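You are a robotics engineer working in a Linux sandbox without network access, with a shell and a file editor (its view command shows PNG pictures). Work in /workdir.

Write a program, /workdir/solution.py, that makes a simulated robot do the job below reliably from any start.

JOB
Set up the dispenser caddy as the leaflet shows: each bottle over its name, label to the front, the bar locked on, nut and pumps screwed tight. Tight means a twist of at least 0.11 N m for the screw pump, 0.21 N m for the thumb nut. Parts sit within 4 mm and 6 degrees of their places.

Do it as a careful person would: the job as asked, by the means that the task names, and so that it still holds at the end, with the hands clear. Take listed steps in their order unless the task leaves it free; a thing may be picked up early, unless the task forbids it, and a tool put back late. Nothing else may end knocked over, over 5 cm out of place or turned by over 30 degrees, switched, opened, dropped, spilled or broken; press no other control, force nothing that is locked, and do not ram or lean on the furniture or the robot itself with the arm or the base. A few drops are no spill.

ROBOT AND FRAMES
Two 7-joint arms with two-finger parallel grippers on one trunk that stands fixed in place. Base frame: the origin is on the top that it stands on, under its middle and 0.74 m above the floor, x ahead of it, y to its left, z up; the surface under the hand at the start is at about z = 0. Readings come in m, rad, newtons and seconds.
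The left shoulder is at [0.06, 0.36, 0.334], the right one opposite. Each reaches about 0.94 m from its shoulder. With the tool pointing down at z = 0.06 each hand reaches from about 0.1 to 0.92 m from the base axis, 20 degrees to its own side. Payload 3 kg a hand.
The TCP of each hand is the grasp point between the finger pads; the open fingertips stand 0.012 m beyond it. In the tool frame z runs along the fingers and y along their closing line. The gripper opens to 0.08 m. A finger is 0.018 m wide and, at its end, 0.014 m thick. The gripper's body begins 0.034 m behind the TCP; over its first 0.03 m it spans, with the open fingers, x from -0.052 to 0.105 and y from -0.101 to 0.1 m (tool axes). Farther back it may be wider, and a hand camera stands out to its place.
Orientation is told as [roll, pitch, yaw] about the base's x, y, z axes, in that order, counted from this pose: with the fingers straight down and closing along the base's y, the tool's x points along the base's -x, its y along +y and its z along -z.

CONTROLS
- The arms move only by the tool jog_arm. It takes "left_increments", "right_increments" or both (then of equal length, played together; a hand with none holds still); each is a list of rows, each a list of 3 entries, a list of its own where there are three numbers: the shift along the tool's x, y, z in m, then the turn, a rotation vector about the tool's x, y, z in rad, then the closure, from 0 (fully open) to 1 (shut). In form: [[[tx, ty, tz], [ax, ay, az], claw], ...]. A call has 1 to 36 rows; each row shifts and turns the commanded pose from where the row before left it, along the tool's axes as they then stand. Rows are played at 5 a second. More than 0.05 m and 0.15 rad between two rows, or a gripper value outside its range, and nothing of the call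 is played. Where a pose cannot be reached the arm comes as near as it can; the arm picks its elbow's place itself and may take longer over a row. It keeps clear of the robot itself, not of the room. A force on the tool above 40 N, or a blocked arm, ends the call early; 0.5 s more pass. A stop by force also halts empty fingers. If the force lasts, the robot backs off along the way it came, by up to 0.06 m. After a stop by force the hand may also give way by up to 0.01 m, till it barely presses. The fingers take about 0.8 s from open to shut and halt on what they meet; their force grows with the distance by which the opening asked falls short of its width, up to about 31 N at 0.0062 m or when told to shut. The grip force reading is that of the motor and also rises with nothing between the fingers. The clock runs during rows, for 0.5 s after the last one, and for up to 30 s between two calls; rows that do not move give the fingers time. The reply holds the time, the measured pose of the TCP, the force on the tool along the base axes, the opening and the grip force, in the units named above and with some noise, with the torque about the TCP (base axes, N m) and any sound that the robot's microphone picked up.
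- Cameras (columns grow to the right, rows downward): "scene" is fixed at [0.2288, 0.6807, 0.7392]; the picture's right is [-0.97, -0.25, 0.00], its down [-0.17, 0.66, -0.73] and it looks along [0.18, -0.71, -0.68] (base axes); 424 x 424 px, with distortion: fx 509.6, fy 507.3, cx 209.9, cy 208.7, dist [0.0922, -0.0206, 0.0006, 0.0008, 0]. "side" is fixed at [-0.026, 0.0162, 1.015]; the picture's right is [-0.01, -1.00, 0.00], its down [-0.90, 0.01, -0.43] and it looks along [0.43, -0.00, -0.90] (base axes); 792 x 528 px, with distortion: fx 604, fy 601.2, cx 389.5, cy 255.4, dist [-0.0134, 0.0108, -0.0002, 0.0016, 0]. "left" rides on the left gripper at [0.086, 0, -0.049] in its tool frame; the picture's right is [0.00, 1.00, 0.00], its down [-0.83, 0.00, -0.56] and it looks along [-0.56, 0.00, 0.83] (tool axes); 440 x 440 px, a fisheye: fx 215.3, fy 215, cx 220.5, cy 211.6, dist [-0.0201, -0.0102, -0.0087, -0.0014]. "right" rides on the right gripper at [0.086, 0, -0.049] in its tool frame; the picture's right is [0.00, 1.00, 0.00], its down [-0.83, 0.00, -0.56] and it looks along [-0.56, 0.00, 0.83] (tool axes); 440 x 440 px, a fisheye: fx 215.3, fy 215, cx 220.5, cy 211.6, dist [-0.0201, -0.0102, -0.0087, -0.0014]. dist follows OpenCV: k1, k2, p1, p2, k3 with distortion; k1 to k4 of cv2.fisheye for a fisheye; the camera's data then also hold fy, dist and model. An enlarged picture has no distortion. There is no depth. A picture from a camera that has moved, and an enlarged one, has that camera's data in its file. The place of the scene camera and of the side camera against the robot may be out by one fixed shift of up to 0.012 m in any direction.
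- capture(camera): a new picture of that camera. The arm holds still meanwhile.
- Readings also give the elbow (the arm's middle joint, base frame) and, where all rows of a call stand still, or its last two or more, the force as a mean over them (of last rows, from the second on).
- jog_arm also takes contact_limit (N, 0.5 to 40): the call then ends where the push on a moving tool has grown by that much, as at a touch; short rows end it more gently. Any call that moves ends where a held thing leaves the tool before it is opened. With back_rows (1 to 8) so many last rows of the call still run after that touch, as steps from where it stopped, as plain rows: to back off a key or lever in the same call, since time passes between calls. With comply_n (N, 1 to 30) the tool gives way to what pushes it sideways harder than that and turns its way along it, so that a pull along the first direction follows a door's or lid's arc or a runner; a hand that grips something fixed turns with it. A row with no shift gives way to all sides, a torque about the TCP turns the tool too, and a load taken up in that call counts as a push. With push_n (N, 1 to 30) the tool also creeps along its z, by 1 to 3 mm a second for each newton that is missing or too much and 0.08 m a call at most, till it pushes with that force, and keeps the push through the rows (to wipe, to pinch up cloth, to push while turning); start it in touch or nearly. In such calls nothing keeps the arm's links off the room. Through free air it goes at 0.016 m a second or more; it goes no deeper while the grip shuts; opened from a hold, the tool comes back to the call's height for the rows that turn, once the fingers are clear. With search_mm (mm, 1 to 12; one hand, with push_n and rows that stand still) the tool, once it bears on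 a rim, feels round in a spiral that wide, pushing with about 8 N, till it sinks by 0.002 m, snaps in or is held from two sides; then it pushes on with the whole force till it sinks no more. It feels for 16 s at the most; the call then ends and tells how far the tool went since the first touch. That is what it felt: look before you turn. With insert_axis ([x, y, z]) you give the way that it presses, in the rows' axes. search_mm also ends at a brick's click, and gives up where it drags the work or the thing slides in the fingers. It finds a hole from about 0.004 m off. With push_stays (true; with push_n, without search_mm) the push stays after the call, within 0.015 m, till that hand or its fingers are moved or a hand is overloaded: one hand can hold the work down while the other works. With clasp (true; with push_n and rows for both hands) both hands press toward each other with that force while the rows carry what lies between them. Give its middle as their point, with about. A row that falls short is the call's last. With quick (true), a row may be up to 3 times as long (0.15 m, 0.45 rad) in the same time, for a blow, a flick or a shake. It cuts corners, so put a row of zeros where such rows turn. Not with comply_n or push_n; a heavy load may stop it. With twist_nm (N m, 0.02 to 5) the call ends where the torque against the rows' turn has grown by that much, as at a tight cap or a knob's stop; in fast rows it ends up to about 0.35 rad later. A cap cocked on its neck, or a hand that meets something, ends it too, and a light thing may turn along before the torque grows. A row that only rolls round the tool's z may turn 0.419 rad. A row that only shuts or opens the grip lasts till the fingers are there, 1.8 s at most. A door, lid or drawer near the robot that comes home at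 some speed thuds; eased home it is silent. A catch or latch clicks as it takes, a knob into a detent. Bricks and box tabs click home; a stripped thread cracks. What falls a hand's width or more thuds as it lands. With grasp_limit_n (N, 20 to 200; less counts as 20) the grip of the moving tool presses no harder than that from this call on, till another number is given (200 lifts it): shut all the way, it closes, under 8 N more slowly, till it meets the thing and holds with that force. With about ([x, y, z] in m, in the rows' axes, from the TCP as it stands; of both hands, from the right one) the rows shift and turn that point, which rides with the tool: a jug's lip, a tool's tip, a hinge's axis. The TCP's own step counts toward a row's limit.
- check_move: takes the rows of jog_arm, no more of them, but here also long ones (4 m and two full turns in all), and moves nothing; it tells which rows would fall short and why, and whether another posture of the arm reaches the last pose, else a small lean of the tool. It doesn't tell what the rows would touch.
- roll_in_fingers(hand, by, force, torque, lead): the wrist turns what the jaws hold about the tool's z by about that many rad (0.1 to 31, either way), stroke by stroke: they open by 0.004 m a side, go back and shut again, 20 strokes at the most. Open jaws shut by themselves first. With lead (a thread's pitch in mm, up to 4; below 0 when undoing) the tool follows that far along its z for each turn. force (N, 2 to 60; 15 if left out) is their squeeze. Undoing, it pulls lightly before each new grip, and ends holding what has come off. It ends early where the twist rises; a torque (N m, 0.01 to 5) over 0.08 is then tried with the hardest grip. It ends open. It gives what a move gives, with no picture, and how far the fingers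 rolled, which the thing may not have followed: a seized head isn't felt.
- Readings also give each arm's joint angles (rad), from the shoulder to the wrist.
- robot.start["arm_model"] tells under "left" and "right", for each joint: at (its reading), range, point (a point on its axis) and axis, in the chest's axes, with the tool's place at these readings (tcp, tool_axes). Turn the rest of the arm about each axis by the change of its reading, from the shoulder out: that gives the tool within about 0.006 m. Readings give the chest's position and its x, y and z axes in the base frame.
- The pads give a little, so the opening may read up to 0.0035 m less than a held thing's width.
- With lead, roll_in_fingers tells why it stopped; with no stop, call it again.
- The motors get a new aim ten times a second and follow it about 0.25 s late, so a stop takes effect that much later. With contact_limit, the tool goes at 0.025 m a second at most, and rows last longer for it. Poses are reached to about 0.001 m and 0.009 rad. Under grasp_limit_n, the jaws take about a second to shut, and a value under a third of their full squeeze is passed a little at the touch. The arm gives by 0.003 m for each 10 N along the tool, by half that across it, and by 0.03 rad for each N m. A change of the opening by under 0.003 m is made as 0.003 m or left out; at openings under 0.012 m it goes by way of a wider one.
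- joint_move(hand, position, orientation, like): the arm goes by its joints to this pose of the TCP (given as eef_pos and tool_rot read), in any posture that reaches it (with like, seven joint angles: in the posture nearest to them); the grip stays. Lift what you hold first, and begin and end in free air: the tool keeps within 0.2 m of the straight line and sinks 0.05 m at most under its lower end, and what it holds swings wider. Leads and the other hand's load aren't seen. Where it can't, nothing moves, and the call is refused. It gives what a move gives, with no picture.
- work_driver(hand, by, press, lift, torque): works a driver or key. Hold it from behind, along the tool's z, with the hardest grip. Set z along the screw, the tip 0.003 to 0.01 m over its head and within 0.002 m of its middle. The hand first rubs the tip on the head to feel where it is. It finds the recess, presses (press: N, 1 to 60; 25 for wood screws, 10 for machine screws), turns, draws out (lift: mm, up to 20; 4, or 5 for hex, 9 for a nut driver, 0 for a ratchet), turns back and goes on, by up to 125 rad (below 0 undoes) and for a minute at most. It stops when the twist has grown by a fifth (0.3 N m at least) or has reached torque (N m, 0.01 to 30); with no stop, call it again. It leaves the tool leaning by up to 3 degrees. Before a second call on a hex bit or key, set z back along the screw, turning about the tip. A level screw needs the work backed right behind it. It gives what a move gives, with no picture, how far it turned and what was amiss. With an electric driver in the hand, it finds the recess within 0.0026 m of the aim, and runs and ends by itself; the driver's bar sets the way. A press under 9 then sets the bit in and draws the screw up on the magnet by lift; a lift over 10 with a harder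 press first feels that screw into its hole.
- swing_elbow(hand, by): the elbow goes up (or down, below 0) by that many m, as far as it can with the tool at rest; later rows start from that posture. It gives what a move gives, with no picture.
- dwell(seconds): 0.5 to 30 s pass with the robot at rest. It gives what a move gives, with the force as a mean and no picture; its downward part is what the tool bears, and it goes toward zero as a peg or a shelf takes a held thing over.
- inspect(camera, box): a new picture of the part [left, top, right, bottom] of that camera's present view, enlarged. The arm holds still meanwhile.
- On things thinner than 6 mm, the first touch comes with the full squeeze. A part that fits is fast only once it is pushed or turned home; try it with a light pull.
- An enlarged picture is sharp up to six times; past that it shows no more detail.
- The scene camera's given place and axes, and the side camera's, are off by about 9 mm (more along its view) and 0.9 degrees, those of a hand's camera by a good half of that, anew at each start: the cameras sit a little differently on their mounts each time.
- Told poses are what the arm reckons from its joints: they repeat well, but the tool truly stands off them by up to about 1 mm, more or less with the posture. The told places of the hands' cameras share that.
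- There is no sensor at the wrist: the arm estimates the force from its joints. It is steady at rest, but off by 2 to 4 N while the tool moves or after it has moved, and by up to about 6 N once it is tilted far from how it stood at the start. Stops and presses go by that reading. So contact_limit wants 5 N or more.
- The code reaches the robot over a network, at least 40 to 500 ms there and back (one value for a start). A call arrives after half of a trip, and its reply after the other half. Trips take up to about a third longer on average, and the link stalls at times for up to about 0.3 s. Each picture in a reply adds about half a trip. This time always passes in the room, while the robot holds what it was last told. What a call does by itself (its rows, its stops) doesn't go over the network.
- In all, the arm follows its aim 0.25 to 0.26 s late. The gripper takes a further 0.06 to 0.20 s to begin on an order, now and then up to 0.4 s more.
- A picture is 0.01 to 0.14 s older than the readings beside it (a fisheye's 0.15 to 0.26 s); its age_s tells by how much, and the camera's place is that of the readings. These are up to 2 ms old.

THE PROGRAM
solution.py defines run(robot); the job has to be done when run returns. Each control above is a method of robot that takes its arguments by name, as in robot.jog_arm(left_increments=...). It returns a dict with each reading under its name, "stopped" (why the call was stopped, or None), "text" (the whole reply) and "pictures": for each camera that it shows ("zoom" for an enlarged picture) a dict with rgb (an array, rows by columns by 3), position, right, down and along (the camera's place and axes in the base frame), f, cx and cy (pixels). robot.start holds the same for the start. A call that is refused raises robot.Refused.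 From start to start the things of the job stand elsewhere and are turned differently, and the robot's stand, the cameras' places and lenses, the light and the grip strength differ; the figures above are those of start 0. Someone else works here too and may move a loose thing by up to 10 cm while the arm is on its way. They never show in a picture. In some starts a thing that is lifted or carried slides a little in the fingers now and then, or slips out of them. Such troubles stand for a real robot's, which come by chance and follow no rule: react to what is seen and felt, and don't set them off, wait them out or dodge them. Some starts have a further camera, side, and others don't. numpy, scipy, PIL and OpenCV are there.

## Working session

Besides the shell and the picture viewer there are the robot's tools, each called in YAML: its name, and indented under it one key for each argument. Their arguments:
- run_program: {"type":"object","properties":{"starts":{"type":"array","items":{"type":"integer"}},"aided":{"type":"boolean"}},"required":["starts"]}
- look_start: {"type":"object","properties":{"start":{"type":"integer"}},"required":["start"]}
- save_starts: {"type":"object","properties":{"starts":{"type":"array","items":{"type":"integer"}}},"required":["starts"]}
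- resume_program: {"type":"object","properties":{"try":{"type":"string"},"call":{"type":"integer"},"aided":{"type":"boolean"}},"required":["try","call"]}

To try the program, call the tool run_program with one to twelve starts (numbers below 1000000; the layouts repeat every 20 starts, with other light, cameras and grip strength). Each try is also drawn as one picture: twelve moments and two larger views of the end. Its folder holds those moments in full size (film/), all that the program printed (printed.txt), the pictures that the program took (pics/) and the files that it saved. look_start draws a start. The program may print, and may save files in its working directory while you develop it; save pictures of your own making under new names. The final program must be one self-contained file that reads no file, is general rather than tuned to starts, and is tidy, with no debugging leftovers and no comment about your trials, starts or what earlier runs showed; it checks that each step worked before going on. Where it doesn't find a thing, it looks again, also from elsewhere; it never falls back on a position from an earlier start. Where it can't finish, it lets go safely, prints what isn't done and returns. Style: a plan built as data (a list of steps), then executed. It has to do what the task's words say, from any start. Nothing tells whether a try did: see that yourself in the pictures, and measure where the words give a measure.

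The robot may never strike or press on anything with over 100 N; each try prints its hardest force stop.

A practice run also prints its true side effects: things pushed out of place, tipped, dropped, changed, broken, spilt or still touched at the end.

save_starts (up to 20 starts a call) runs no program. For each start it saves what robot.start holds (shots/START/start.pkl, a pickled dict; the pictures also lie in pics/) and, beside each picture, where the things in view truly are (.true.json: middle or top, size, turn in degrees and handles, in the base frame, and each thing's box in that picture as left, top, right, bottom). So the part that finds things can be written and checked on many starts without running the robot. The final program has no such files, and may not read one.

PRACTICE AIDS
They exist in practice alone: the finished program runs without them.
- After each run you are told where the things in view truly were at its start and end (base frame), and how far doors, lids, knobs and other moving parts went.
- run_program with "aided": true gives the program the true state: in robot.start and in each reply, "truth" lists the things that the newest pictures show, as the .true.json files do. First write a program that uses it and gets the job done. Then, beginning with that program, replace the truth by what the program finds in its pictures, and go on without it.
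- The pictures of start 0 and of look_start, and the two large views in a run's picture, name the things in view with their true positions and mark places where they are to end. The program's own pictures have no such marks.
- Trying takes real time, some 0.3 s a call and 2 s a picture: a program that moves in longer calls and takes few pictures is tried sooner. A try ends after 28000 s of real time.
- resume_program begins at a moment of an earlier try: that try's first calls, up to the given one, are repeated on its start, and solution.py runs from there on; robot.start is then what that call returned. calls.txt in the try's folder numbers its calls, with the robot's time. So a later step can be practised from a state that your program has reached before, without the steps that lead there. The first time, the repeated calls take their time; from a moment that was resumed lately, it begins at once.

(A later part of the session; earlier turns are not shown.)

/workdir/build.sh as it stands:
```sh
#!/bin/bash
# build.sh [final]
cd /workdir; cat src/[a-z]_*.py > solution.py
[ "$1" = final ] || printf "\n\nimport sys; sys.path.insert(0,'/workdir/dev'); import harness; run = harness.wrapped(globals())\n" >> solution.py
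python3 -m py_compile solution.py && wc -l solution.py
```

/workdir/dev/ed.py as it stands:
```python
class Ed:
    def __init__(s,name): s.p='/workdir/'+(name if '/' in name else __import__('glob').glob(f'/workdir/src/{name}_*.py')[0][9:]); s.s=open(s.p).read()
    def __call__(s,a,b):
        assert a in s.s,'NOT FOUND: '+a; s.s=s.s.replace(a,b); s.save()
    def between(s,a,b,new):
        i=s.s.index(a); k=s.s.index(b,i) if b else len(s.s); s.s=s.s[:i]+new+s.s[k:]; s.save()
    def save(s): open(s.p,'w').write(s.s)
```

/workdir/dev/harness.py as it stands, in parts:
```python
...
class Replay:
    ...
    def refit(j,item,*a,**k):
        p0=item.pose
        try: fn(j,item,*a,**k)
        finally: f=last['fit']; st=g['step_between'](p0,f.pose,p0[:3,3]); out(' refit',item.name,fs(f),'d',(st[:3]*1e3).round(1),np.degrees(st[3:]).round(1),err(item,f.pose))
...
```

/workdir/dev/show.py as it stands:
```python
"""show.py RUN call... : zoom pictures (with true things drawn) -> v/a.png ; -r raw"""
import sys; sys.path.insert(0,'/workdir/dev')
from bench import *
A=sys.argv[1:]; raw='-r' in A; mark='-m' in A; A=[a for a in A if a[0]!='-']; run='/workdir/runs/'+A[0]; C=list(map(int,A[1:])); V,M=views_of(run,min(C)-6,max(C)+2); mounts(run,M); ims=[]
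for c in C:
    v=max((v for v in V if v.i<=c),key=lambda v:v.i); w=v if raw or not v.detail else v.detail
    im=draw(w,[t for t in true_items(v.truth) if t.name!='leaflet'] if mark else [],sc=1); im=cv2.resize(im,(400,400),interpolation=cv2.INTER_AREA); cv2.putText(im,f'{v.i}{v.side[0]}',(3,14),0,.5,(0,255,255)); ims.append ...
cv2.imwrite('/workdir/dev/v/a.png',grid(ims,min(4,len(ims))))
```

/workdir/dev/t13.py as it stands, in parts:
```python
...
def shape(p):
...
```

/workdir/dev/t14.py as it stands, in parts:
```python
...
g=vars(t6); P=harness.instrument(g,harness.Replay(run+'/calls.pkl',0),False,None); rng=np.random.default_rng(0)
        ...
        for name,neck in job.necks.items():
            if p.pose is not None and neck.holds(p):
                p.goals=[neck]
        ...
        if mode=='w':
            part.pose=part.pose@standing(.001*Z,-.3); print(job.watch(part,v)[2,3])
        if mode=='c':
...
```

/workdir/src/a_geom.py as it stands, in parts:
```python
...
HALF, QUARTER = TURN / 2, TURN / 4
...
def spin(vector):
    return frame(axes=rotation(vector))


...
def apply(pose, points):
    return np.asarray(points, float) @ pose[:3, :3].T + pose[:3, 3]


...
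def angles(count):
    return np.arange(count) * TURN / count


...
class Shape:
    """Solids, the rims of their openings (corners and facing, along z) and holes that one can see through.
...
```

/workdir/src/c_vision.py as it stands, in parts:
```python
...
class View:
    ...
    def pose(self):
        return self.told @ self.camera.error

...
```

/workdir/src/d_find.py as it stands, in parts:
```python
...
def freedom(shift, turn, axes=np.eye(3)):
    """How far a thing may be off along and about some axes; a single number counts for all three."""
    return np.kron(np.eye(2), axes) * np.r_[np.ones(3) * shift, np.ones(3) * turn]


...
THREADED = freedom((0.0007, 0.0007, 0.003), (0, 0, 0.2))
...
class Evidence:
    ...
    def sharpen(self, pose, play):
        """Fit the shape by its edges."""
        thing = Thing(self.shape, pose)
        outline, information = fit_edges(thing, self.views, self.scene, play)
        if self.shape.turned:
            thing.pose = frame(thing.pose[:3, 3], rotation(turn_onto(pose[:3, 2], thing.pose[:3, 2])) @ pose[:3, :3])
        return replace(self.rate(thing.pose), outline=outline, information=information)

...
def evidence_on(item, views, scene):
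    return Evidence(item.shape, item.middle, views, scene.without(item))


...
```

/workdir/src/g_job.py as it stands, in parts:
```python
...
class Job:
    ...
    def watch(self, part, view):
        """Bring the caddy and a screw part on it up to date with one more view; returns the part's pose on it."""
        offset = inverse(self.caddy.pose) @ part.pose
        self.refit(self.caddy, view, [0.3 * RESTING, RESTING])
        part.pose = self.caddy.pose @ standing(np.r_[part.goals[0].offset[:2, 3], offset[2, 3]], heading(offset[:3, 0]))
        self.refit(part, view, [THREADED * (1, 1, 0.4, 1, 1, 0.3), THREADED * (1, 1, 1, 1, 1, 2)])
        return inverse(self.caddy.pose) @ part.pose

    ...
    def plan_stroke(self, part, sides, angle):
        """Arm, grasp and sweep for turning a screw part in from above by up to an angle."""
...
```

```bash
cd /workdir/dev && cat > /tmp/e1.py <<'E'
from ed import Ed
e=Ed('g')
e("freedom((shift, 0.0004, shift), (0.005, pitch, 0.005), arm.pose[:3, :3])","freedom((shift, min(shift, 0.0015), shift), (0.007, pitch, 0.007), arm.pose[:3, :3])")
E
PYTHONPATH=. python3 /tmp/e1.py; sed -i 's/if p.pose is not None and neck.holds(p):/if p.pose is not None and separation(neck.pose,p.pose)[0]<.015:/' t14.py
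OMP_NUM_THREADS=1 python3 t14.py 027_start5 h:100:bottle h:104:bottle h:234:bottle h:238:bottle w:574:pump w:594:pump h:656:pump h:660:pump w:687:pump w:708:pump w:729:pump w:750:pump w:771:pump w:910:pump w:931:pump c:1085,1095 2>&1 | cut -c1-170; tail -5 ../runs/027_start5/log.txt | cut -c1-150
```

```text
--- h 100
[   0     0    1]  refit shampoo bottle s0.8 m0.92 o0.73 d [-1.2 -1.  -0.7] [ 0.7 -0.4 -0.1] [445.1 190.9 137.3] y-114 t0.8 err[-0.3 -0.7 -0.7] dy0 T0
[   0     0    1]  refit caddy s0.7 m0.86 o0.84 d [0.  0.1 0. ] [0.  0.  0.1] [406.2 102.9   0. ] y-114 t0.0 err[ 0.2 -0.1  0. ] dy1 T0
--- h 104
[   0     0    1]  refit shampoo bottle s0.9 m0.92 o0.78 d [-0.1  0.4 -0.4] [ 0.1 -0.1 -0.1] [446.1 190.5  34.6] y-114 t0.1 err[-1.  -0.6 -0.4] dy0 T1
[   0     0    1]  refit caddy s0.2 m0.55 o0.89 d [-0.6 -2.   0. ] [ 0.   0.  -0.2] [405.3 102.3   0. ] y-115 t0.0 err[-0.7 -0.7  0. ] dy0 T0
--- h 234
[   0     0    1]  refit body wash bottle s0.3 m0.92 o0.77 d [-1.8 -0.7  0.4] [0.2 0.2 0.1] [386.6  63.1 138.4] y-114 t0.3 err[-0.2 -0.1  0.4] dy1 T0
[   0     0    1]  refit caddy s0.6 m0.73 o0.77 d [ 1.  -2.1  0. ] [ 0.   0.  -0.4] [405.8 102.4   0. ] y-115 t0.0 err[-0.2 -0.6  1. ] dy0 T0
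--- h 238
[   0     0    2]  refit body wash bottle s0.5 m0.87 o0.79 d [-1.9 -0.   0.3] [-0.1 -0.   0. ] [387.9  62.5  33.3] y-114 t0.1 err[-0.1 -0.5  0.3] dy1 T1
[   0     0    2]  refit caddy s0.3 m0.66 o0.79 d [0.2 0.2 0. ] [ 0.   0.  -0.1] [405.7 102.    0. ] y-115 t0.0 err[-0.3 -1.   1. ] dy0 T0
--- w 574
[   0     0    2]  refit caddy s0.6 m0.76 o0.71 d [-0.7 -0.2  0. ] [0.  0.  0.2] [404.5 102.1   0. ] y-114 t0.0 err[-0.5 -0.9  3.5] dy1 T0
[   0     0    3]  refit pump s0.5 m0.88 o0.55 d [ 0.3  0.1 -0.6] [ 0.   0.  -0.7] [444.1 189.8 112.9] y53 t0.0 err[-2.  -1.4  0.4] dy-17 T0
0.11291799686744511
--- w 594
[   0     0    3]  refit caddy s0.6 m0.76 o0.73 d [-0.5 -1.1  0. ] [ 0.   0.  -0.1] [401.  102.8   0. ] y-113 t0.0 err[ 0.  -0.2  3.5] dy0 T0
[   0     0    3]  refit pump s0.6 m0.87 o0.73 d [ 0.   0.4 -1.7] [ 0.   0.  17.8] [437.8 191.9 110.8] y-109 t0.0 err[-0.4  0.7 -0.7] dy1 T0
0.11084323192980347
--- h 656
[   0     0    4]  refit pump s-0.1 m0.89 o0.77 d [-0.3 -1.5 -0.5] [ 0.2  0.  -0.6] [408.3 125.1 222. ] y-109 t0.2 err[ 0.1 -0.  -0.5] dy-0 T0
[   0     0    4]  refit caddy s0.7 m0.78 o0.75 d [-1.4 -0.1  0. ] [ 0.   0.  -0.4] [400.4 103.7   0. ] y-113 t0.0 err[-0.6  0.7 15.5] dy0 T0
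--- h 660
[   0     0    5]  refit pump s-0.1 m0.90 o0.70 d [0.6 0.3 0.4] [-0.   0.1 -0.6] [405.1 127.2 132.9] y-123 t0.1 err[-0.2 -0.1  0.4] dy0 T0
[   0     0    5]  refit caddy s0.6 m0.80 o0.78 d [-0.4  0.2  0. ] [ 0.   0.  -0.3] [401.  103.6   0. ] y-113 t0.0 err[-0.   0.6 15.5] dy0 T0
--- w 687
[   0     0    6]  refit caddy s0.6 m0.78 o0.71 d [-1.1  0.9  0. ] [ 0.   0.  -0.1] [400.4 103.7   0. ] y-113 t0.0 err[-0.6  0.7 15.5] dy0 T0
[   0     0    6]  refit pump s0.6 m0.86 o0.75 d [ 0.3 -0.2 -1.1] [ 0.   0.  17.9] [410.7 127.5 114.4] y-116 t0.0 err[ 0.9  0.3 -0.1] dy1 T0
0.11443440238642608
--- w 708
[   0     0    7]  refit caddy s0.6 m0.78 o0.70 d [-0.5  1.4  0. ] [ 0.   0.  -0.2] [400.3 103.4   0. ] y-113 t0.0 err[-0.7  0.4 15.5] dy0 T0
[   0     0    7]  refit pump s0.5 m0.90 o0.58 d [ 0.4  0.2 -0.7] [ 0.   0.  -1.4] [410.8 127.5 112.8] y46 t0.0 err[-2.  -1.5  0.3] dy-18 T0
0.11280137617152523
--- w 729
[   0     0    7]  refit caddy s0.6 m0.77 o0.72 d [0.2 0.8 0. ] [ 0.   0.  -0.2] [400.5 103.2   0. ] y-113 t0.0 err[-0.5  0.2 15.5] dy0 T0
[   0     0    8]  refit pump s0.4 m0.78 o0.58 d [ 0.5 -0.1 -1. ] [0.  0.  0.8] [411.  127.1 111.5] y-133 t0.0 err[ 1.6  2.1 -0. ] dy-16 T0
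0.11147412034497359
--- w 750
[   0     0    8]  refit caddy s0.6 m0.78 o0.67 d [-0.8  2.2  0. ] [ 0.   0.  -0.2] [400.1 103.2   0. ] y-113 t0.0 err[-0.9  0.2 15.5] dy0 T0
[   0     0    8]  refit pump s0.4 m0.89 o0.56 d [ 0.1 -0.  -0.5] [ 0.   0.  -0.9] [410.2 127.1 110. ] y46 t0.0 err[-2.5 -1.9  0.5] dy-18 T0
0.11003387907803226
--- w 771
[   0     0    9]  refit caddy s0.6 m0.78 o0.72 d [-2.3  0.7  0. ] [ 0.   0.  -0.3] [400.  103.3   0. ] y-113 t0.0 err[-1.   0.3 15.5] dy0 T0
[   0     0    9]  refit pump s0.5 m0.84 o0.66 d [ 0.9 -0.3 -0.5] [ 0.   0.  12.1] [410.9 127.  109. ] y-114 t0.0 err[1.  0.5 0.5] dy-5 T0
0.10901212464246235
--- w 910
[   0     0   10]  refit caddy s0.6 m0.77 o0.70 d [0.6 0.3 0. ] [ 0.  0. -0.] [400.9 102.9   0. ] y-112 t0.0 err[-0.1 -0.1 15.5] dy1 T0
[   0     0   10]  refit pump s0.4 m0.89 o0.54 d [ 0.6  0.4 -1.1] [ 0.   0.  -1.1] [438.2 192.  109.4] y53 t0.0 err[-1.9 -1.2 -0.1] dy-18 T0
0.10940385108808794
--- w 931
[   0     0   11]  refit caddy s0.6 m0.77 o0.73 d [-0.   0.4  0. ] [ 0.   0.  -0.1] [400.7 102.8   0. ] y-113 t0.0 err[-0.3 -0.2 15.5] dy0 T0
[   0     0   11]  refit pump s0.6 m0.92 o0.66 d [-0.9  1.  -3.8] [ 0.   0.  17.4] [436.6 192.5 105.7] y-103 t0.0 err[-1.8  1.5 -2.8] dy1 T0
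0.10569834006116599
--- c 1085,1095
   rate 0.8274591754702236 0.7530903040191584
   rate 0.9310441698785764 0.8969322208403572
   rate 0.8641504003223334 0.5626170852969461
   rate 0.9581103963634792 0.9448951225670146
   rate 0.9195948389710383 0.3769299075262938
   rate 0.8017992452206198 0.3397193342831746
   rate 0.8812845446758789 0.30296560574884485
   rate 0.868887095835214 0.47440070657554195
[1095  2221 2119] TURN pump right 0.6 {'s': np.float64(12.51), 'c': np.float64(12.64), 'b': np.float64(12.53)}
[1101  2228 2125]  refit pump s0.37 o0.60 d [-0.7  1.5 -1.6] [-0.   0.  28.1] [382.   65.4 104.6] y-119 t0.3 err[-2.   2.8 -4. ] dy-1 T0
[1101  2228 2125] ## done: screw a pump tight on the body wash
[1103  2234 2127] ## done: check the finished caddy
[1103  2234 2127] END
```

```bash
cd /workdir/dev && cat > /tmp/e1.py <<'E'
from ed import Ed
e=Ed('a')
e("self.middle = (self.low + self.high) / 2\n        self.radius = np.linalg.norm(self.corners - self.middle, axis=1).max()\n        self.colours","self.middle = (self.low + self.high) / 2 * Z\n        self.radius = np.linalg.norm(self.corners - self.middle, axis=1).max()\n        self.colours")
e=Ed('e')
e("near = local[(np.abs(local - shape.middle) > shape.high - shape.middle + 0.04) @ np.ones(3) == 0]","near = local[((local < shape.low - 0.04) | (local > shape.high + 0.04)) @ np.ones(3) == 0]")
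e=Ed('dev/harness.py')
e("m=g['apply'](pose,item.shape.middle)","m=g['apply'](pose,(item.shape.low+item.shape.high)/2)")
e=Ed('dev/bench.py')
e("apply(P,it.shape.middle)","apply(P,(it.shape.low+it.shape.high)/2)")
E
PYTHONPATH=. python3 /tmp/e1.py; OMP_NUM_THREADS=1 python3 t14.py 027_start5 w:553:pump w:574:pump w:594:pump  w:687:pump w:708:pump w:729:pump w:750:pump w:771:pump w:910:pump w:931:pump w:1101:pump 2>&1 | grep pump | cut -c1-170;  OMP_NUM_THREADS=1 python3 t11.py 027_start18 512,517 625,630 2>&1 | cut -c1-200
```

```text
[   0     0    1]  refit pump s0.6 m0.87 o0.72 d [ 0.4  0.3 -1. ] [ 0.   0.  18.9] [446.5 188.8 114.5] y-108 t0.0 err[ 0.2 -0.5  0. ] dy2 T0
[   0     0    2]  refit pump s0.5 m0.90 o0.64 d [-0.3  0.3 -1.4] [ 0.  0. 16.] [443.7 190.  112.1] y70 t0.0 err[-1.1  1.  -0.4] dy-0 T0
[   0     0    2]  refit pump s0.6 m0.88 o0.74 d [ 0.1  0.3 -1.6] [ 0.   0.  17.9] [437.9 191.9 110.9] y-109 t0.0 err[-0.3  0.7 -0.6] dy1 T0
[   0     0    3]  refit pump s0.6 m0.86 o0.77 d [ 0.1 -0.2 -1.1] [ 0.   0.  17.9] [410.5 127.5 114.4] y-116 t0.0 err[ 0.7  0.3 -0.1] dy1 T0
[   0     0    4]  refit pump s0.5 m0.90 o0.62 d [ 0.3  0.1 -0.8] [0. 0. 2.] [410.7 127.6 112.7] y49 t0.0 err[-1.7 -1.1  0.2] dy-15 T0
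[   0     0    5]  refit pump s0.6 m0.88 o0.73 d [ 0.3  0.1 -1.6] [ 0.   0.  17.7] [410.7 127.3 110.9] y-116 t0.0 err[-0.1  0.1 -0.6] dy1 T0
[   0     0    6]  refit pump s0.4 m0.90 o0.56 d [ 0.1 -0.  -0.6] [ 0.  0. -1.] [410.1 127.2 109.9] y46 t0.0 err[-2.6 -1.8  0.4] dy-18 T0
[   0     0    7]  refit pump s0.6 m0.89 o0.71 d [-0.5  0.3 -2.4] [ 0.   0.  18.2] [409.5 127.6 107.1] y-108 t0.0 err[-0.8  0.3 -1.4] dy1 T0
[   0     0    7]  refit pump s0.4 m0.89 o0.55 d [ 0.5  0.3 -1. ] [ 0.   0.  -0.6] [438.2 192.  109.5] y54 t0.0 err[-1.8 -1.2 -0. ] dy-17 T0
[   0     0    8]  refit pump s0.6 m0.89 o0.68 d [ 0.4  0.5 -2. ] [ 0.  0. 16.] [437.8 192.  107.5] y-105 t0.0 err[-0.6  1.2 -1. ] dy-1 T0
[   0     0    9]  refit pump s0.5 m0.89 o0.72 d [ 0.2 -0.1 -1.3] [ 0.  0. 19.] [383.5  63.2 108.2] y-116 t0.0 err[-0.3  0.  -0.3] dy2 T0
--- [512, 517] []
ITEM pump stand [ 447. -267.    0.] y-66 t0.0 err[ 1. -1.  0.] dy1 T0
[   0     0    1]  locate pump stand v2 s0.8 m0.80 o0.71 sc259 [ 445.3 -265.1    0. ] y-67 t0.0 err[-0.7  0.9  0. ] dy0 T0
  -> [ 445.3 -265.1    0. ] y-67 t0.0 err[-0.7  0.9  0. ] dy0 T0
ITEM pump [ 447.  -266.6   94.5] y-66 t0.0 err[ 1.  -1.1  0. ] dy1 T0
[   0     0    3]  locate pump v2 s0.7 m0.89 o0.71 sc34 [ 445.6 -265.1   94. ] y-67 t0.0 err[-0.4  0.5 -0.5] dy-0 T0
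  -> [ 445.6 -265.1   94. ] y-67 t0.0 err[-0.4  0.5 -0.5] dy-0 T0
ITEM pump [ 472.4 -325.5   94.5] y-58 t0.0 err[ 1.  -1.1  0. ] dy1 T0
[   0     0    5]  locate pump v2 s0.8 m0.86 o0.62 sc35 [ 470.8 -324.3   94. ] y-59 t0.0 err[-0.6  0.1 -0.5] dy0 T0
  -> [ 470.8 -324.3   94. ] y-59 t0.0 err[-0.6  0.1 -0.5] dy0 T0
  caddy-> [419.5  17.2   0. ] y-106 t0.0 err[0.5 1.2 3.5] dy-1 T0
--- [625, 630] []
ITEM caddy [420.  15.   0.] y-104 t0.0 err[ 1.  -1.   3.5] dy1 T0
[   0     0    7]  locate caddy v2 s0.5 m0.71 o0.79 sc278 [417.5  16.4   0. ] y-105 t0.0 err[-1.5  0.4  3.5] dy-0 T0
  -> [417.5  16.4   0. ] y-105 t0.0 err[-1.5  0.4  3.5] dy-0 T0
ITEM pump [425.5  40.2 114.5] y-101 t0.0 err[ 1.  -1.1  0. ] dy1 T0
[   0     0    9]  locate pump v2 s0.4 m0.90 o0.57 sc12 [422.4  41.9 112.6] y-101 t0.0 err[-2.1  0.6 -1.9] dy1 T0
  -> [422.4  41.9 112.6] y-101 t0.0 err[-2.1  0.6 -1.9] dy1 T0
  caddy-> [417.5  16.4   0. ] y-105 t0.0 err[-1.5  0.4  3.5] dy-0 T0
```

```bash
cd /workdir/dev && OMP_NUM_THREADS=1 python3 show.py 027_start5 574 708 750 910 729 771 1101 783 -m
```

```text
(no output)
```

View /workdir/dev/v/a.png

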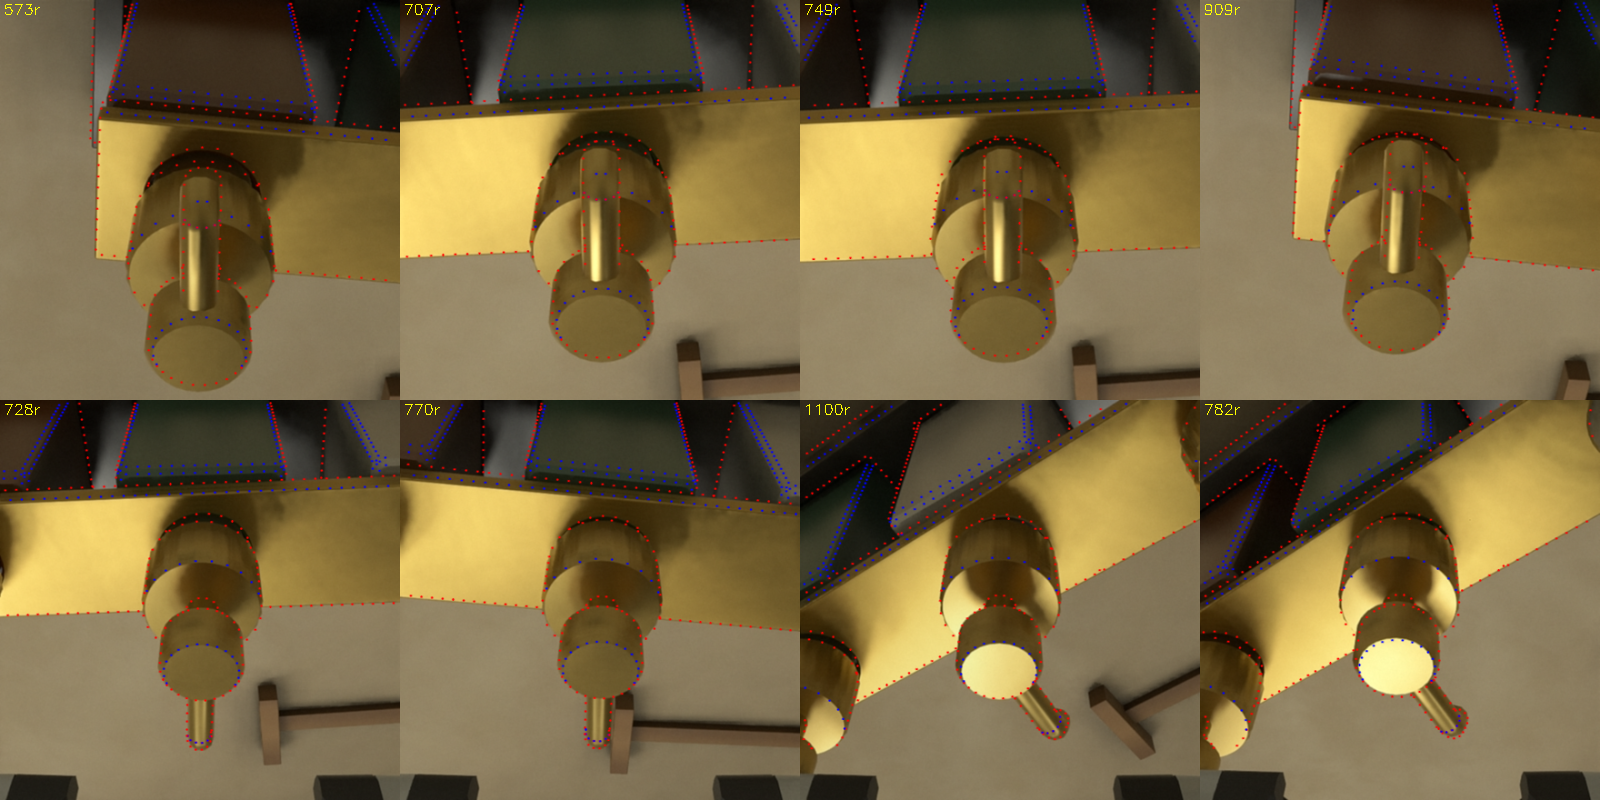

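```bash
cd /workdir/dev && cat > /tmp/e1.py <<'E'
from ed import Ed
e=Ed('g')
e("""        self.refit(part, view, [THREADED * (1, 1, 0.4, 1, 1, 0.3), THREADED * (1, 1, 1, 1, 1, 2)])
""","""        evidence, play = evidence_on(part, [view], self.scene), THREADED * (1, 1, 0.6, 1, 1, 0.4)
        if not part.shape.turned:
            lag = max(LAGS, key=lambda lag: evidence.sharpen(part.pose @ spin(lag * Z), play).outline - 0.02 * abs(lag))
            part.pose = part.pose @ spin(lag * Z)
        self.refit(part, view, [play, THREADED * (1.5, 1.5, 1, 1, 1, 0.4)])
""")
e("NUT_TORQUE = 0.28","LAGS = np.arange(-0.15, 1.1, 0.15)     # how far a pump may stay behind the fingers that turn it\nNUT_TORQUE = 0.28")
e("""            for arm, side in itertools.product(self.arms, sides):
""","""            for arm, (side, cost) in itertools.product(self.arms, sides.items()):
""")
e("options.append((max(map(arm.strain, poses)) + 0.5 * (arm is not self.busy), arm, grasp, poses))","options.append((cost + max(map(arm.strain, poses)) + 0.5 * (arm is not self.busy), arm, grasp, poses))")
e('"""Arm, grasp and sweep for turning a screw part in from above by up to an angle."""','"""Arm, grasp and sweep for turning a screw part in by up to an angle, from one of some sides with costs."""')
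e("self.plan_stroke(nut, angles(12), 2.6)","self.plan_stroke(nut, dict.fromkeys(angles(12), 0), 2.6)")
e("self.plan_stroke(pump, (QUARTER, -QUARTER), angle)","self.plan_stroke(pump, {-QUARTER: 0, QUARTER: 0.4}, angle)")
E
PYTHONPATH=. python3 /tmp/e1.py; for d in -.3 -.55 0; do sed "s/standing(.001\*Z,-.3)/standing(.001*Z,$d)/" t14.py > /tmp/t14b.py;  OMP_NUM_THREADS=1 python3 /tmp/t14b.py 027_start5 w:553:pump w:574:pump w:708:pump w:729:pump w:750:pump w:771:pump w:783:pump w:910:pump w:931:pump 2>&1 | grep pump | cut -c1-170; done
```

```text
[   0     0    1]  refit pump s0.6 m0.87 o0.80 d [ 0.5  0.1 -0.8] [ 0.   0.  -0.4] [446.5 188.7 114.7] y-110 t0.0 err[ 0.4 -0.3  0.2] dy-0 T0
[   0     0    2]  refit pump s0.5 m0.90 o0.66 d [ 0.1  0.  -0.7] [ 0.   0.  -0.4] [444.2 189.8 112.8] y70 t0.0 err[-0.6  0.9  0.3] dy0 T0
[   0     0    4]  refit pump s0.5 m0.91 o0.70 d [ 0.3  0.2 -1. ] [ 0.   0.  -0.2] [410.6 127.6 112.5] y64 t0.0 err[-0.6  0.8  0. ] dy0 T0
[   0     0    5]  refit pump s0.6 m0.88 o0.75 d [ 0.3  0.  -1.2] [0.  0.  0.7] [410.9 127.2 111.3] y-116 t0.0 err[ 0.1 -0.  -0.2] dy1 T0
[   0     0    6]  refit pump s0.4 m0.90 o0.69 d [-0.  -0.2 -0.6] [0.  0.  0.3] [410.2 127.1 109.9] y65 t0.0 err[-0.9  0.4  0.4] dy1 T0
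[   0     0    7]  refit pump s0.6 m0.87 o0.75 d [ 0.2 -0.1 -1.1] [0.  0.  0.7] [410.3 127.3 108.4] y-108 t0.0 err[ 0.  -0.1 -0.1] dy1 T0
[   0     0    8]  refit pump s0.5 m0.91 o0.73 d [ 0.2 -0.3 -1.7] [ 0.   0.  -0.6] [411.2 127.8 107.8] y-119 t0.0 err[ 0.6  0.  -0.7] dy-0 T0
[   0     0   10]  refit pump s0.4 m0.90 o0.66 d [ 0.4  0.4 -1.5] [ 0.   0.  -1.2] [438. 192. 109.] y70 t0.0 err[-0.8  1.1 -0.5] dy-1 T0
[   0     0   11]  refit pump s0.6 m0.90 o0.72 d [ 0.5  0.4 -1.7] [0.  0.  0.1] [438.  191.9 107.8] y-103 t0.0 err[-0.4  0.9 -0.7] dy1 T0
[   0     0    1]  refit pump s0.6 m0.88 o0.80 d [ 0.5  0.1 -0.7] [ 0.  0. -3.] [446.6 188.7 114.8] y-110 t0.0 err[ 0.4 -0.3  0.3] dy-0 T0
[   0     0    2]  refit pump s0.5 m0.89 o0.66 d [ 0.1  0.1 -0.7] [0.  0.  5.1] [444.2 189.8 112.8] y70 t0.0 err[-0.6  0.8  0.3] dy0 T0
[   0     0    4]  refit pump s0.5 m0.91 o0.70 d [ 0.2  0.1 -0.9] [ 0.   0.  -2.9] [410.7 127.5 112.6] y64 t0.0 err[-0.5  0.8  0.1] dy0 T0
[   0     0    5]  refit pump s0.6 m0.88 o0.74 d [ 0.3  0.  -1.2] [ 0.   0.  -1.9] [410.9 127.2 111.3] y-116 t0.0 err[ 0.1 -0.  -0.2] dy1 T0
[   0     0    6]  refit pump s0.4 m0.90 o0.69 d [ 0.  -0.1 -0.7] [ 0.   0.  -2.5] [410.1 127.1 109.8] y65 t0.0 err[-1.   0.4  0.3] dy1 T0
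[   0     0    7]  refit pump s0.6 m0.87 o0.76 d [ 0.3 -0.1 -1.1] [0.  0.  6.2] [410.3 127.2 108.4] y-108 t0.0 err[ 0.  -0.1 -0.1] dy1 T0
[   0     0    8]  refit pump s0.5 m0.90 o0.74 d [ 0.2 -0.2 -1.2] [0.  0.  4.7] [411.3 127.3 108.3] y-120 t0.0 err[ 0.7 -0.4 -0.2] dy-1 T0
[   0     0    9]  refit pump s0.4 m0.90 o0.67 d [ 0.4  0.3 -1.4] [ 0.   0.  -3.9] [438.  192.  109.1] y70 t0.0 err[-0.8  1.1 -0.4] dy-1 T0
[   0     0   11]  refit pump s0.6 m0.90 o0.72 d [ 0.5  0.4 -1.7] [ 0.   0.  -2.7] [438.  191.9 107.8] y-103 t0.0 err[-0.4  0.9 -0.7] dy1 T0
[   0     0    1]  refit pump s0.6 m0.87 o0.80 d [ 0.5  0.1 -0.8] [ 0.   0.  -0.3] [446.5 188.7 114.7] y-110 t0.0 err[ 0.4 -0.3  0.2] dy-0 T0
[   0     0    2]  refit pump s0.5 m0.90 o0.66 d [ 0.1  0.  -0.7] [ 0.   0.  -0.4] [444.2 189.8 112.8] y70 t0.0 err[-0.6  0.9  0.3] dy0 T0
[   0     0    3]  refit pump s0.5 m0.91 o0.70 d [ 0.3  0.2 -1. ] [ 0.   0.  -0.2] [410.6 127.6 112.5] y64 t0.0 err[-0.6  0.8  0. ] dy0 T0
[   0     0    5]  refit pump s0.6 m0.88 o0.74 d [ 0.3  0.  -1.3] [0.  0.  0.7] [410.8 127.2 111.2] y-116 t0.0 err[ 0.   0.  -0.3] dy1 T0
[   0     0    6]  refit pump s0.4 m0.90 o0.70 d [ 0.1 -0.1 -0.7] [0.  0.  0.2] [410.1 127.1 109.8] y65 t0.0 err[-1.   0.4  0.3] dy1 T0
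[   0     0    7]  refit pump s0.6 m0.87 o0.76 d [ 0.2 -0.1 -1.1] [0.  0.  0.7] [410.3 127.3 108.4] y-108 t0.0 err[ 0.  -0.1 -0.1] dy1 T0
[   0     0    8]  refit pump s0.5 m0.91 o0.73 d [ 0.3 -0.2 -1.7] [ 0.   0.  -0.5] [411.2 127.9 107.8] y-119 t0.0 err[ 0.6  0.1 -0.7] dy-0 T0
[   0     0    9]  refit pump s0.4 m0.90 o0.67 d [ 0.4  0.4 -1.5] [ 0.   0.  -1.2] [438. 192. 109.] y70 t0.0 err[-0.8  1.1 -0.5] dy-1 T0
[   0     0   11]  refit pump s0.5 m0.86 o0.71 d [ 0.5  0.1 -1.9] [0. 0. 0.] [437.9 192.  107.6] y-103 t0.0 err[-0.5  1.  -0.9] dy1 T0
```

```bash
cd /workdir && ./build.sh
```

```text
1992 solution.py
```

run_program:
  starts: [13,3,9,18,2,10]
  aided: true

```text
start 13: the program ran to its end; ended at 1877 s after 955 calls; force stops 0; side effects: none; picture: runs/028_start13/film.png
truly, at the start (base frame, m): dispenser caddy middle [0.4, 0.004, 0.059], turned -120.0 degrees; shampoo bottle middle [0.317, 0.402, 0.056], turned -1.0 degrees; conditioner bottle middle [0.214, 0.265, 0.056], turned -105.0 degrees; body wash bottle middle [0.288, 0.292, 0.056], turned -12.0 degrees; locking bar middle [0.227, 0.097, 0.015], turned -101.0 degrees; screw pump middle [0.494, -0.188, 0.076], turned -99.0 degrees; screw pump middle [0.492, -0.254, 0.076], turned -91.0 degrees; screw pump middle [0.491, -0.319, 0.076], turned -83.0 degrees; thumb nut middle [0.304, -0.215, 0.011], turned -64.0 degrees; leaflet middle [0.619, 0.115, 0.133], turned -88.0 degrees; pump stand middle [0.501, -0.254, 0.047], turned -91.0 degrees
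truly, at the end (base frame, m): dispenser caddy middle [0.398, 0.003, 0.059], turned -120.0 degrees; shampoo bottle middle [0.445, 0.086, 0.064], turned -122.0 degrees; conditioner bottle middle [0.411, 0.025, 0.064], turned -122.0 degrees; body wash bottle middle [0.376, -0.036, 0.064], turned -122.0 degrees; locking bar middle [0.397, 0.0, 0.101], turned -119.0 degrees; screw pump middle [0.403, 0.03, 0.09], turned -120.0 degrees; screw pump middle [0.437, 0.09, 0.09], turned -119.0 degrees; screw pump middle [0.368, -0.031, 0.09], turned -119.0 degrees; thumb nut middle [0.342, -0.095, 0.115], turned 12.0 degrees
52 trouble: the views of the right camera do not agree

start 3: the program ran to its end; ended at 1862 s after 1103 calls; force stops 0; side effects: none; picture: runs/028_start3/film.png
truly, at the start (base frame, m): dispenser caddy middle [0.404, 0.12, 0.059], turned -77.0 degrees; shampoo bottle middle [0.289, 0.412, 0.056], turned -163.0 degrees; conditioner bottle middle [0.234, 0.3, 0.056], turned 167.0 degrees; body wash bottle middle [0.369, 0.36, 0.056], turned -96.0 degrees; locking bar middle [0.243, 0.108, 0.015], turned -100.0 degrees; screw pump middle [0.406, -0.147, 0.076], turned -93.0 degrees; screw pump middle [0.411, -0.212, 0.076], turned -85.0 degrees; screw pump middle [0.446, -0.342, 0.011], turned -47.0 degrees; thumb nut middle [0.168, -0.088, 0.011], turned 86.0 degrees; leaflet middle [0.617, 0.202, 0.133], turned -83.0 degrees; pump stand middle [0.42, -0.211, 0.047], turned -85.0 degrees
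truly, at the end (base frame, m): dispenser caddy middle [0.403, 0.12, 0.059], turned -79.0 degrees; shampoo bottle middle [0.384, 0.214, 0.064], turned -81.0 degrees; conditioner bottle middle [0.398, 0.145, 0.064], turned -81.0 degrees; body wash bottle middle [0.411, 0.076, 0.064], turned -81.0 degrees; locking bar middle [0.403, 0.116, 0.101], turned -79.0 degrees; screw pump middle [0.389, 0.143, 0.09], turned -79.0 degrees; screw pump middle [0.375, 0.212, 0.09], turned -80.0 degrees; screw pump middle [0.402, 0.074, 0.09], turned -77.0 degrees; thumb nut middle [0.424, 0.01, 0.115], turned 141.0 degrees
480 trouble: the nut is not tight on the bar
509 trouble: there is no room to turn the nut

start 9: the program ran to its end; ended at 1708 s after 1010 calls; force stops 0; side effects: none; picture: runs/028_start9/film.png
truly, at the start (base frame, m): dispenser caddy middle [0.37, -0.022, 0.059], turned -118.0 degrees; shampoo bottle middle [0.315, 0.293, 0.056], turned -78.0 degrees; conditioner bottle middle [0.181, 0.167, 0.056], turned -40.0 degrees; body wash bottle middle [0.271, 0.195, 0.056], turned -110.0 degrees; locking bar middle [0.171, -0.071, 0.015], turned -61.0 degrees; screw pump middle [0.351, -0.266, 0.076], turned -75.0 degrees; screw pump middle [0.376, -0.326, 0.076], turned -67.0 degrees; screw pump middle [0.402, -0.386, 0.076], turned -59.0 degrees; thumb nut middle [0.161, -0.229, 0.011], turned -112.0 degrees; leaflet middle [0.601, 0.023, 0.133], turned -92.0 degrees; pump stand middle [0.385, -0.323, 0.047], turned -67.0 degrees
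truly, at the end (base frame, m): dispenser caddy middle [0.367, -0.02, 0.059], turned -120.0 degrees; shampoo bottle middle [0.414, 0.063, 0.064], turned -122.0 degrees; conditioner bottle middle [0.38, 0.002, 0.064], turned -122.0 degrees; body wash bottle middle [0.345, -0.059, 0.064], turned -122.0 degrees; locking bar middle [0.365, -0.022, 0.101], turned -120.0 degrees; screw pump middle [0.406, 0.068, 0.09], turned -119.0 degrees; screw pump middle [0.372, 0.007, 0.09], turned -119.0 degrees; screw pump middle [0.337, -0.054, 0.09], turned -120.0 degrees; thumb nut middle [0.311, -0.118, 0.115], turned 178.0 degrees
56 trouble: the views of the right camera do not agree
422 trouble: the left arm was stopped: stopped in row 1 (left hand): the arm was blocked (arm near the other arm); the commanded pose is now the measured one

start 18: the program ran to its end; ended at 1955 s after 1075 calls; force stops 0; side effects: none; picture: runs/028_start18/film.png
truly, at the start (base frame, m): dispenser caddy middle [0.419, 0.016, 0.059], turned -105.0 degrees; shampoo bottle middle [0.432, 0.36, 0.056], turned -91.0 degrees; conditioner bottle middle [0.255, 0.238, 0.056], turned -69.0 degrees; body wash bottle middle [0.442, 0.254, 0.056], turned 15.0 degrees; locking bar middle [0.234, 0.008, 0.015], turned -82.0 degrees; screw pump middle [0.412, -0.209, 0.076], turned -75.0 degrees; screw pump middle [0.438, -0.269, 0.076], turned -67.0 degrees; screw pump middle [0.464, -0.329, 0.076], turned -59.0 degrees; thumb nut middle [0.298, -0.212, 0.011], turned -126.0 degrees; leaflet middle [0.622, 0.185, 0.133], turned -86.0 degrees; pump stand middle [0.446, -0.266, 0.047], turned -67.0 degrees
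truly, at the end (base frame, m): dispenser caddy middle [0.406, 0.003, 0.059], turned -111.0 degrees; shampoo bottle middle [0.44, 0.093, 0.064], turned -113.0 degrees; conditioner bottle middle [0.416, 0.027, 0.064], turned -113.0 degrees; body wash bottle middle [0.391, -0.038, 0.064], turned -113.0 degrees; locking bar middle [0.405, 0.0, 0.101], turned -111.0 degrees; screw pump middle [0.432, 0.096, 0.09], turned -111.0 degrees; screw pump middle [0.407, 0.03, 0.09], turned -108.0 degrees; screw pump middle [0.382, -0.035, 0.09], turned -110.0 degrees; thumb nut middle [0.367, -0.102, 0.115], turned -7.0 degrees
505 trouble: the caddy is not where it was
535 trouble: there is no room to turn the nut

start 2: the program ran to its end; ended at 1697 s after 1014 calls; force stops 0; side effects: none; picture: runs/028_start2/film.png
truly, at the start (base frame, m): dispenser caddy middle [0.432, 0.065, 0.059], turned -101.0 degrees; shampoo bottle middle [0.244, 0.395, 0.056], turned -9.0 degrees; conditioner bottle middle [0.159, 0.255, 0.056], turned 132.0 degrees; body wash bottle middle [0.332, 0.253, 0.056], turned -97.0 degrees; locking bar middle [0.262, 0.017, 0.015], turned -77.0 degrees; screw pump middle [0.367, -0.148, 0.076], turned -94.0 degrees; screw pump middle [0.372, -0.213, 0.076], turned -86.0 degrees; screw pump middle [0.393, -0.402, 0.011], turned -5.0 degrees; thumb nut middle [0.259, -0.173, 0.011], turned -114.0 degrees; leaflet middle [0.643, 0.074, 0.133], turned -89.0 degrees; pump stand middle [0.381, -0.213, 0.047], turned -86.0 degrees
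truly, at the end (base frame, m): dispenser caddy middle [0.431, 0.065, 0.059], turned -102.0 degrees; shampoo bottle middle [0.45, 0.159, 0.064], turned -104.0 degrees; conditioner bottle middle [0.436, 0.091, 0.064], turned -104.0 degrees; body wash bottle middle [0.422, 0.022, 0.064], turned -104.0 degrees; locking bar middle [0.43, 0.062, 0.101], turned -102.0 degrees; screw pump middle [0.427, 0.092, 0.09], turned -101.0 degrees; screw pump middle [0.441, 0.161, 0.09], turned -102.0 degrees; screw pump middle [0.413, 0.024, 0.09], turned -102.0 degrees; thumb nut middle [0.408, -0.045, 0.115], turned 73.0 degrees

start 10: the program ran to its end; ended at 2307 s after 1098 calls; force stops 0; side effects: none; picture: runs/028_start10/film.png
truly, at the start (base frame, m): dispenser caddy middle [0.362, 0.131, 0.059], turned 121.0 degrees; shampoo bottle middle [0.247, 0.591, 0.056], turned 124.0 degrees; conditioner bottle middle [0.246, 0.361, 0.056], turned -87.0 degrees; body wash bottle middle [0.408, 0.308, 0.056], turned -174.0 degrees; locking bar middle [0.166, 0.164, 0.015], turned -77.0 degrees; screw pump middle [0.317, -0.083, 0.076], turned -77.0 degrees; screw pump middle [0.34, -0.144, 0.076], turned -69.0 degrees; screw pump middle [0.388, -0.264, 0.011], turned 66.0 degrees; thumb nut middle [0.213, -0.015, 0.011], turned -70.0 degrees; leaflet middle [0.587, 0.228, 0.133], turned -87.0 degrees; pump stand middle [0.348, -0.14, 0.047], turned -69.0 degrees
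truly, at the end (base frame, m): dispenser caddy middle [0.361, 0.13, 0.059], turned 120.0 degrees; shampoo bottle middle [0.409, 0.047, 0.064], turned 118.0 degrees; conditioner bottle middle [0.374, 0.107, 0.064], turned 118.0 degrees; body wash bottle middle [0.338, 0.168, 0.064], turned 118.0 degrees; locking bar middle [0.359, 0.133, 0.101], turned 121.0 degrees; screw pump middle [0.417, 0.052, 0.09], turned 121.0 degrees; screw pump middle [0.382, 0.112, 0.09], turned 120.0 degrees; screw pump middle [0.346, 0.173, 0.09], turned 121.0 degrees; thumb nut middle [0.304, 0.227, 0.115], turned -142.0 degrees
483 trouble: the nut is not tight on the bar
```

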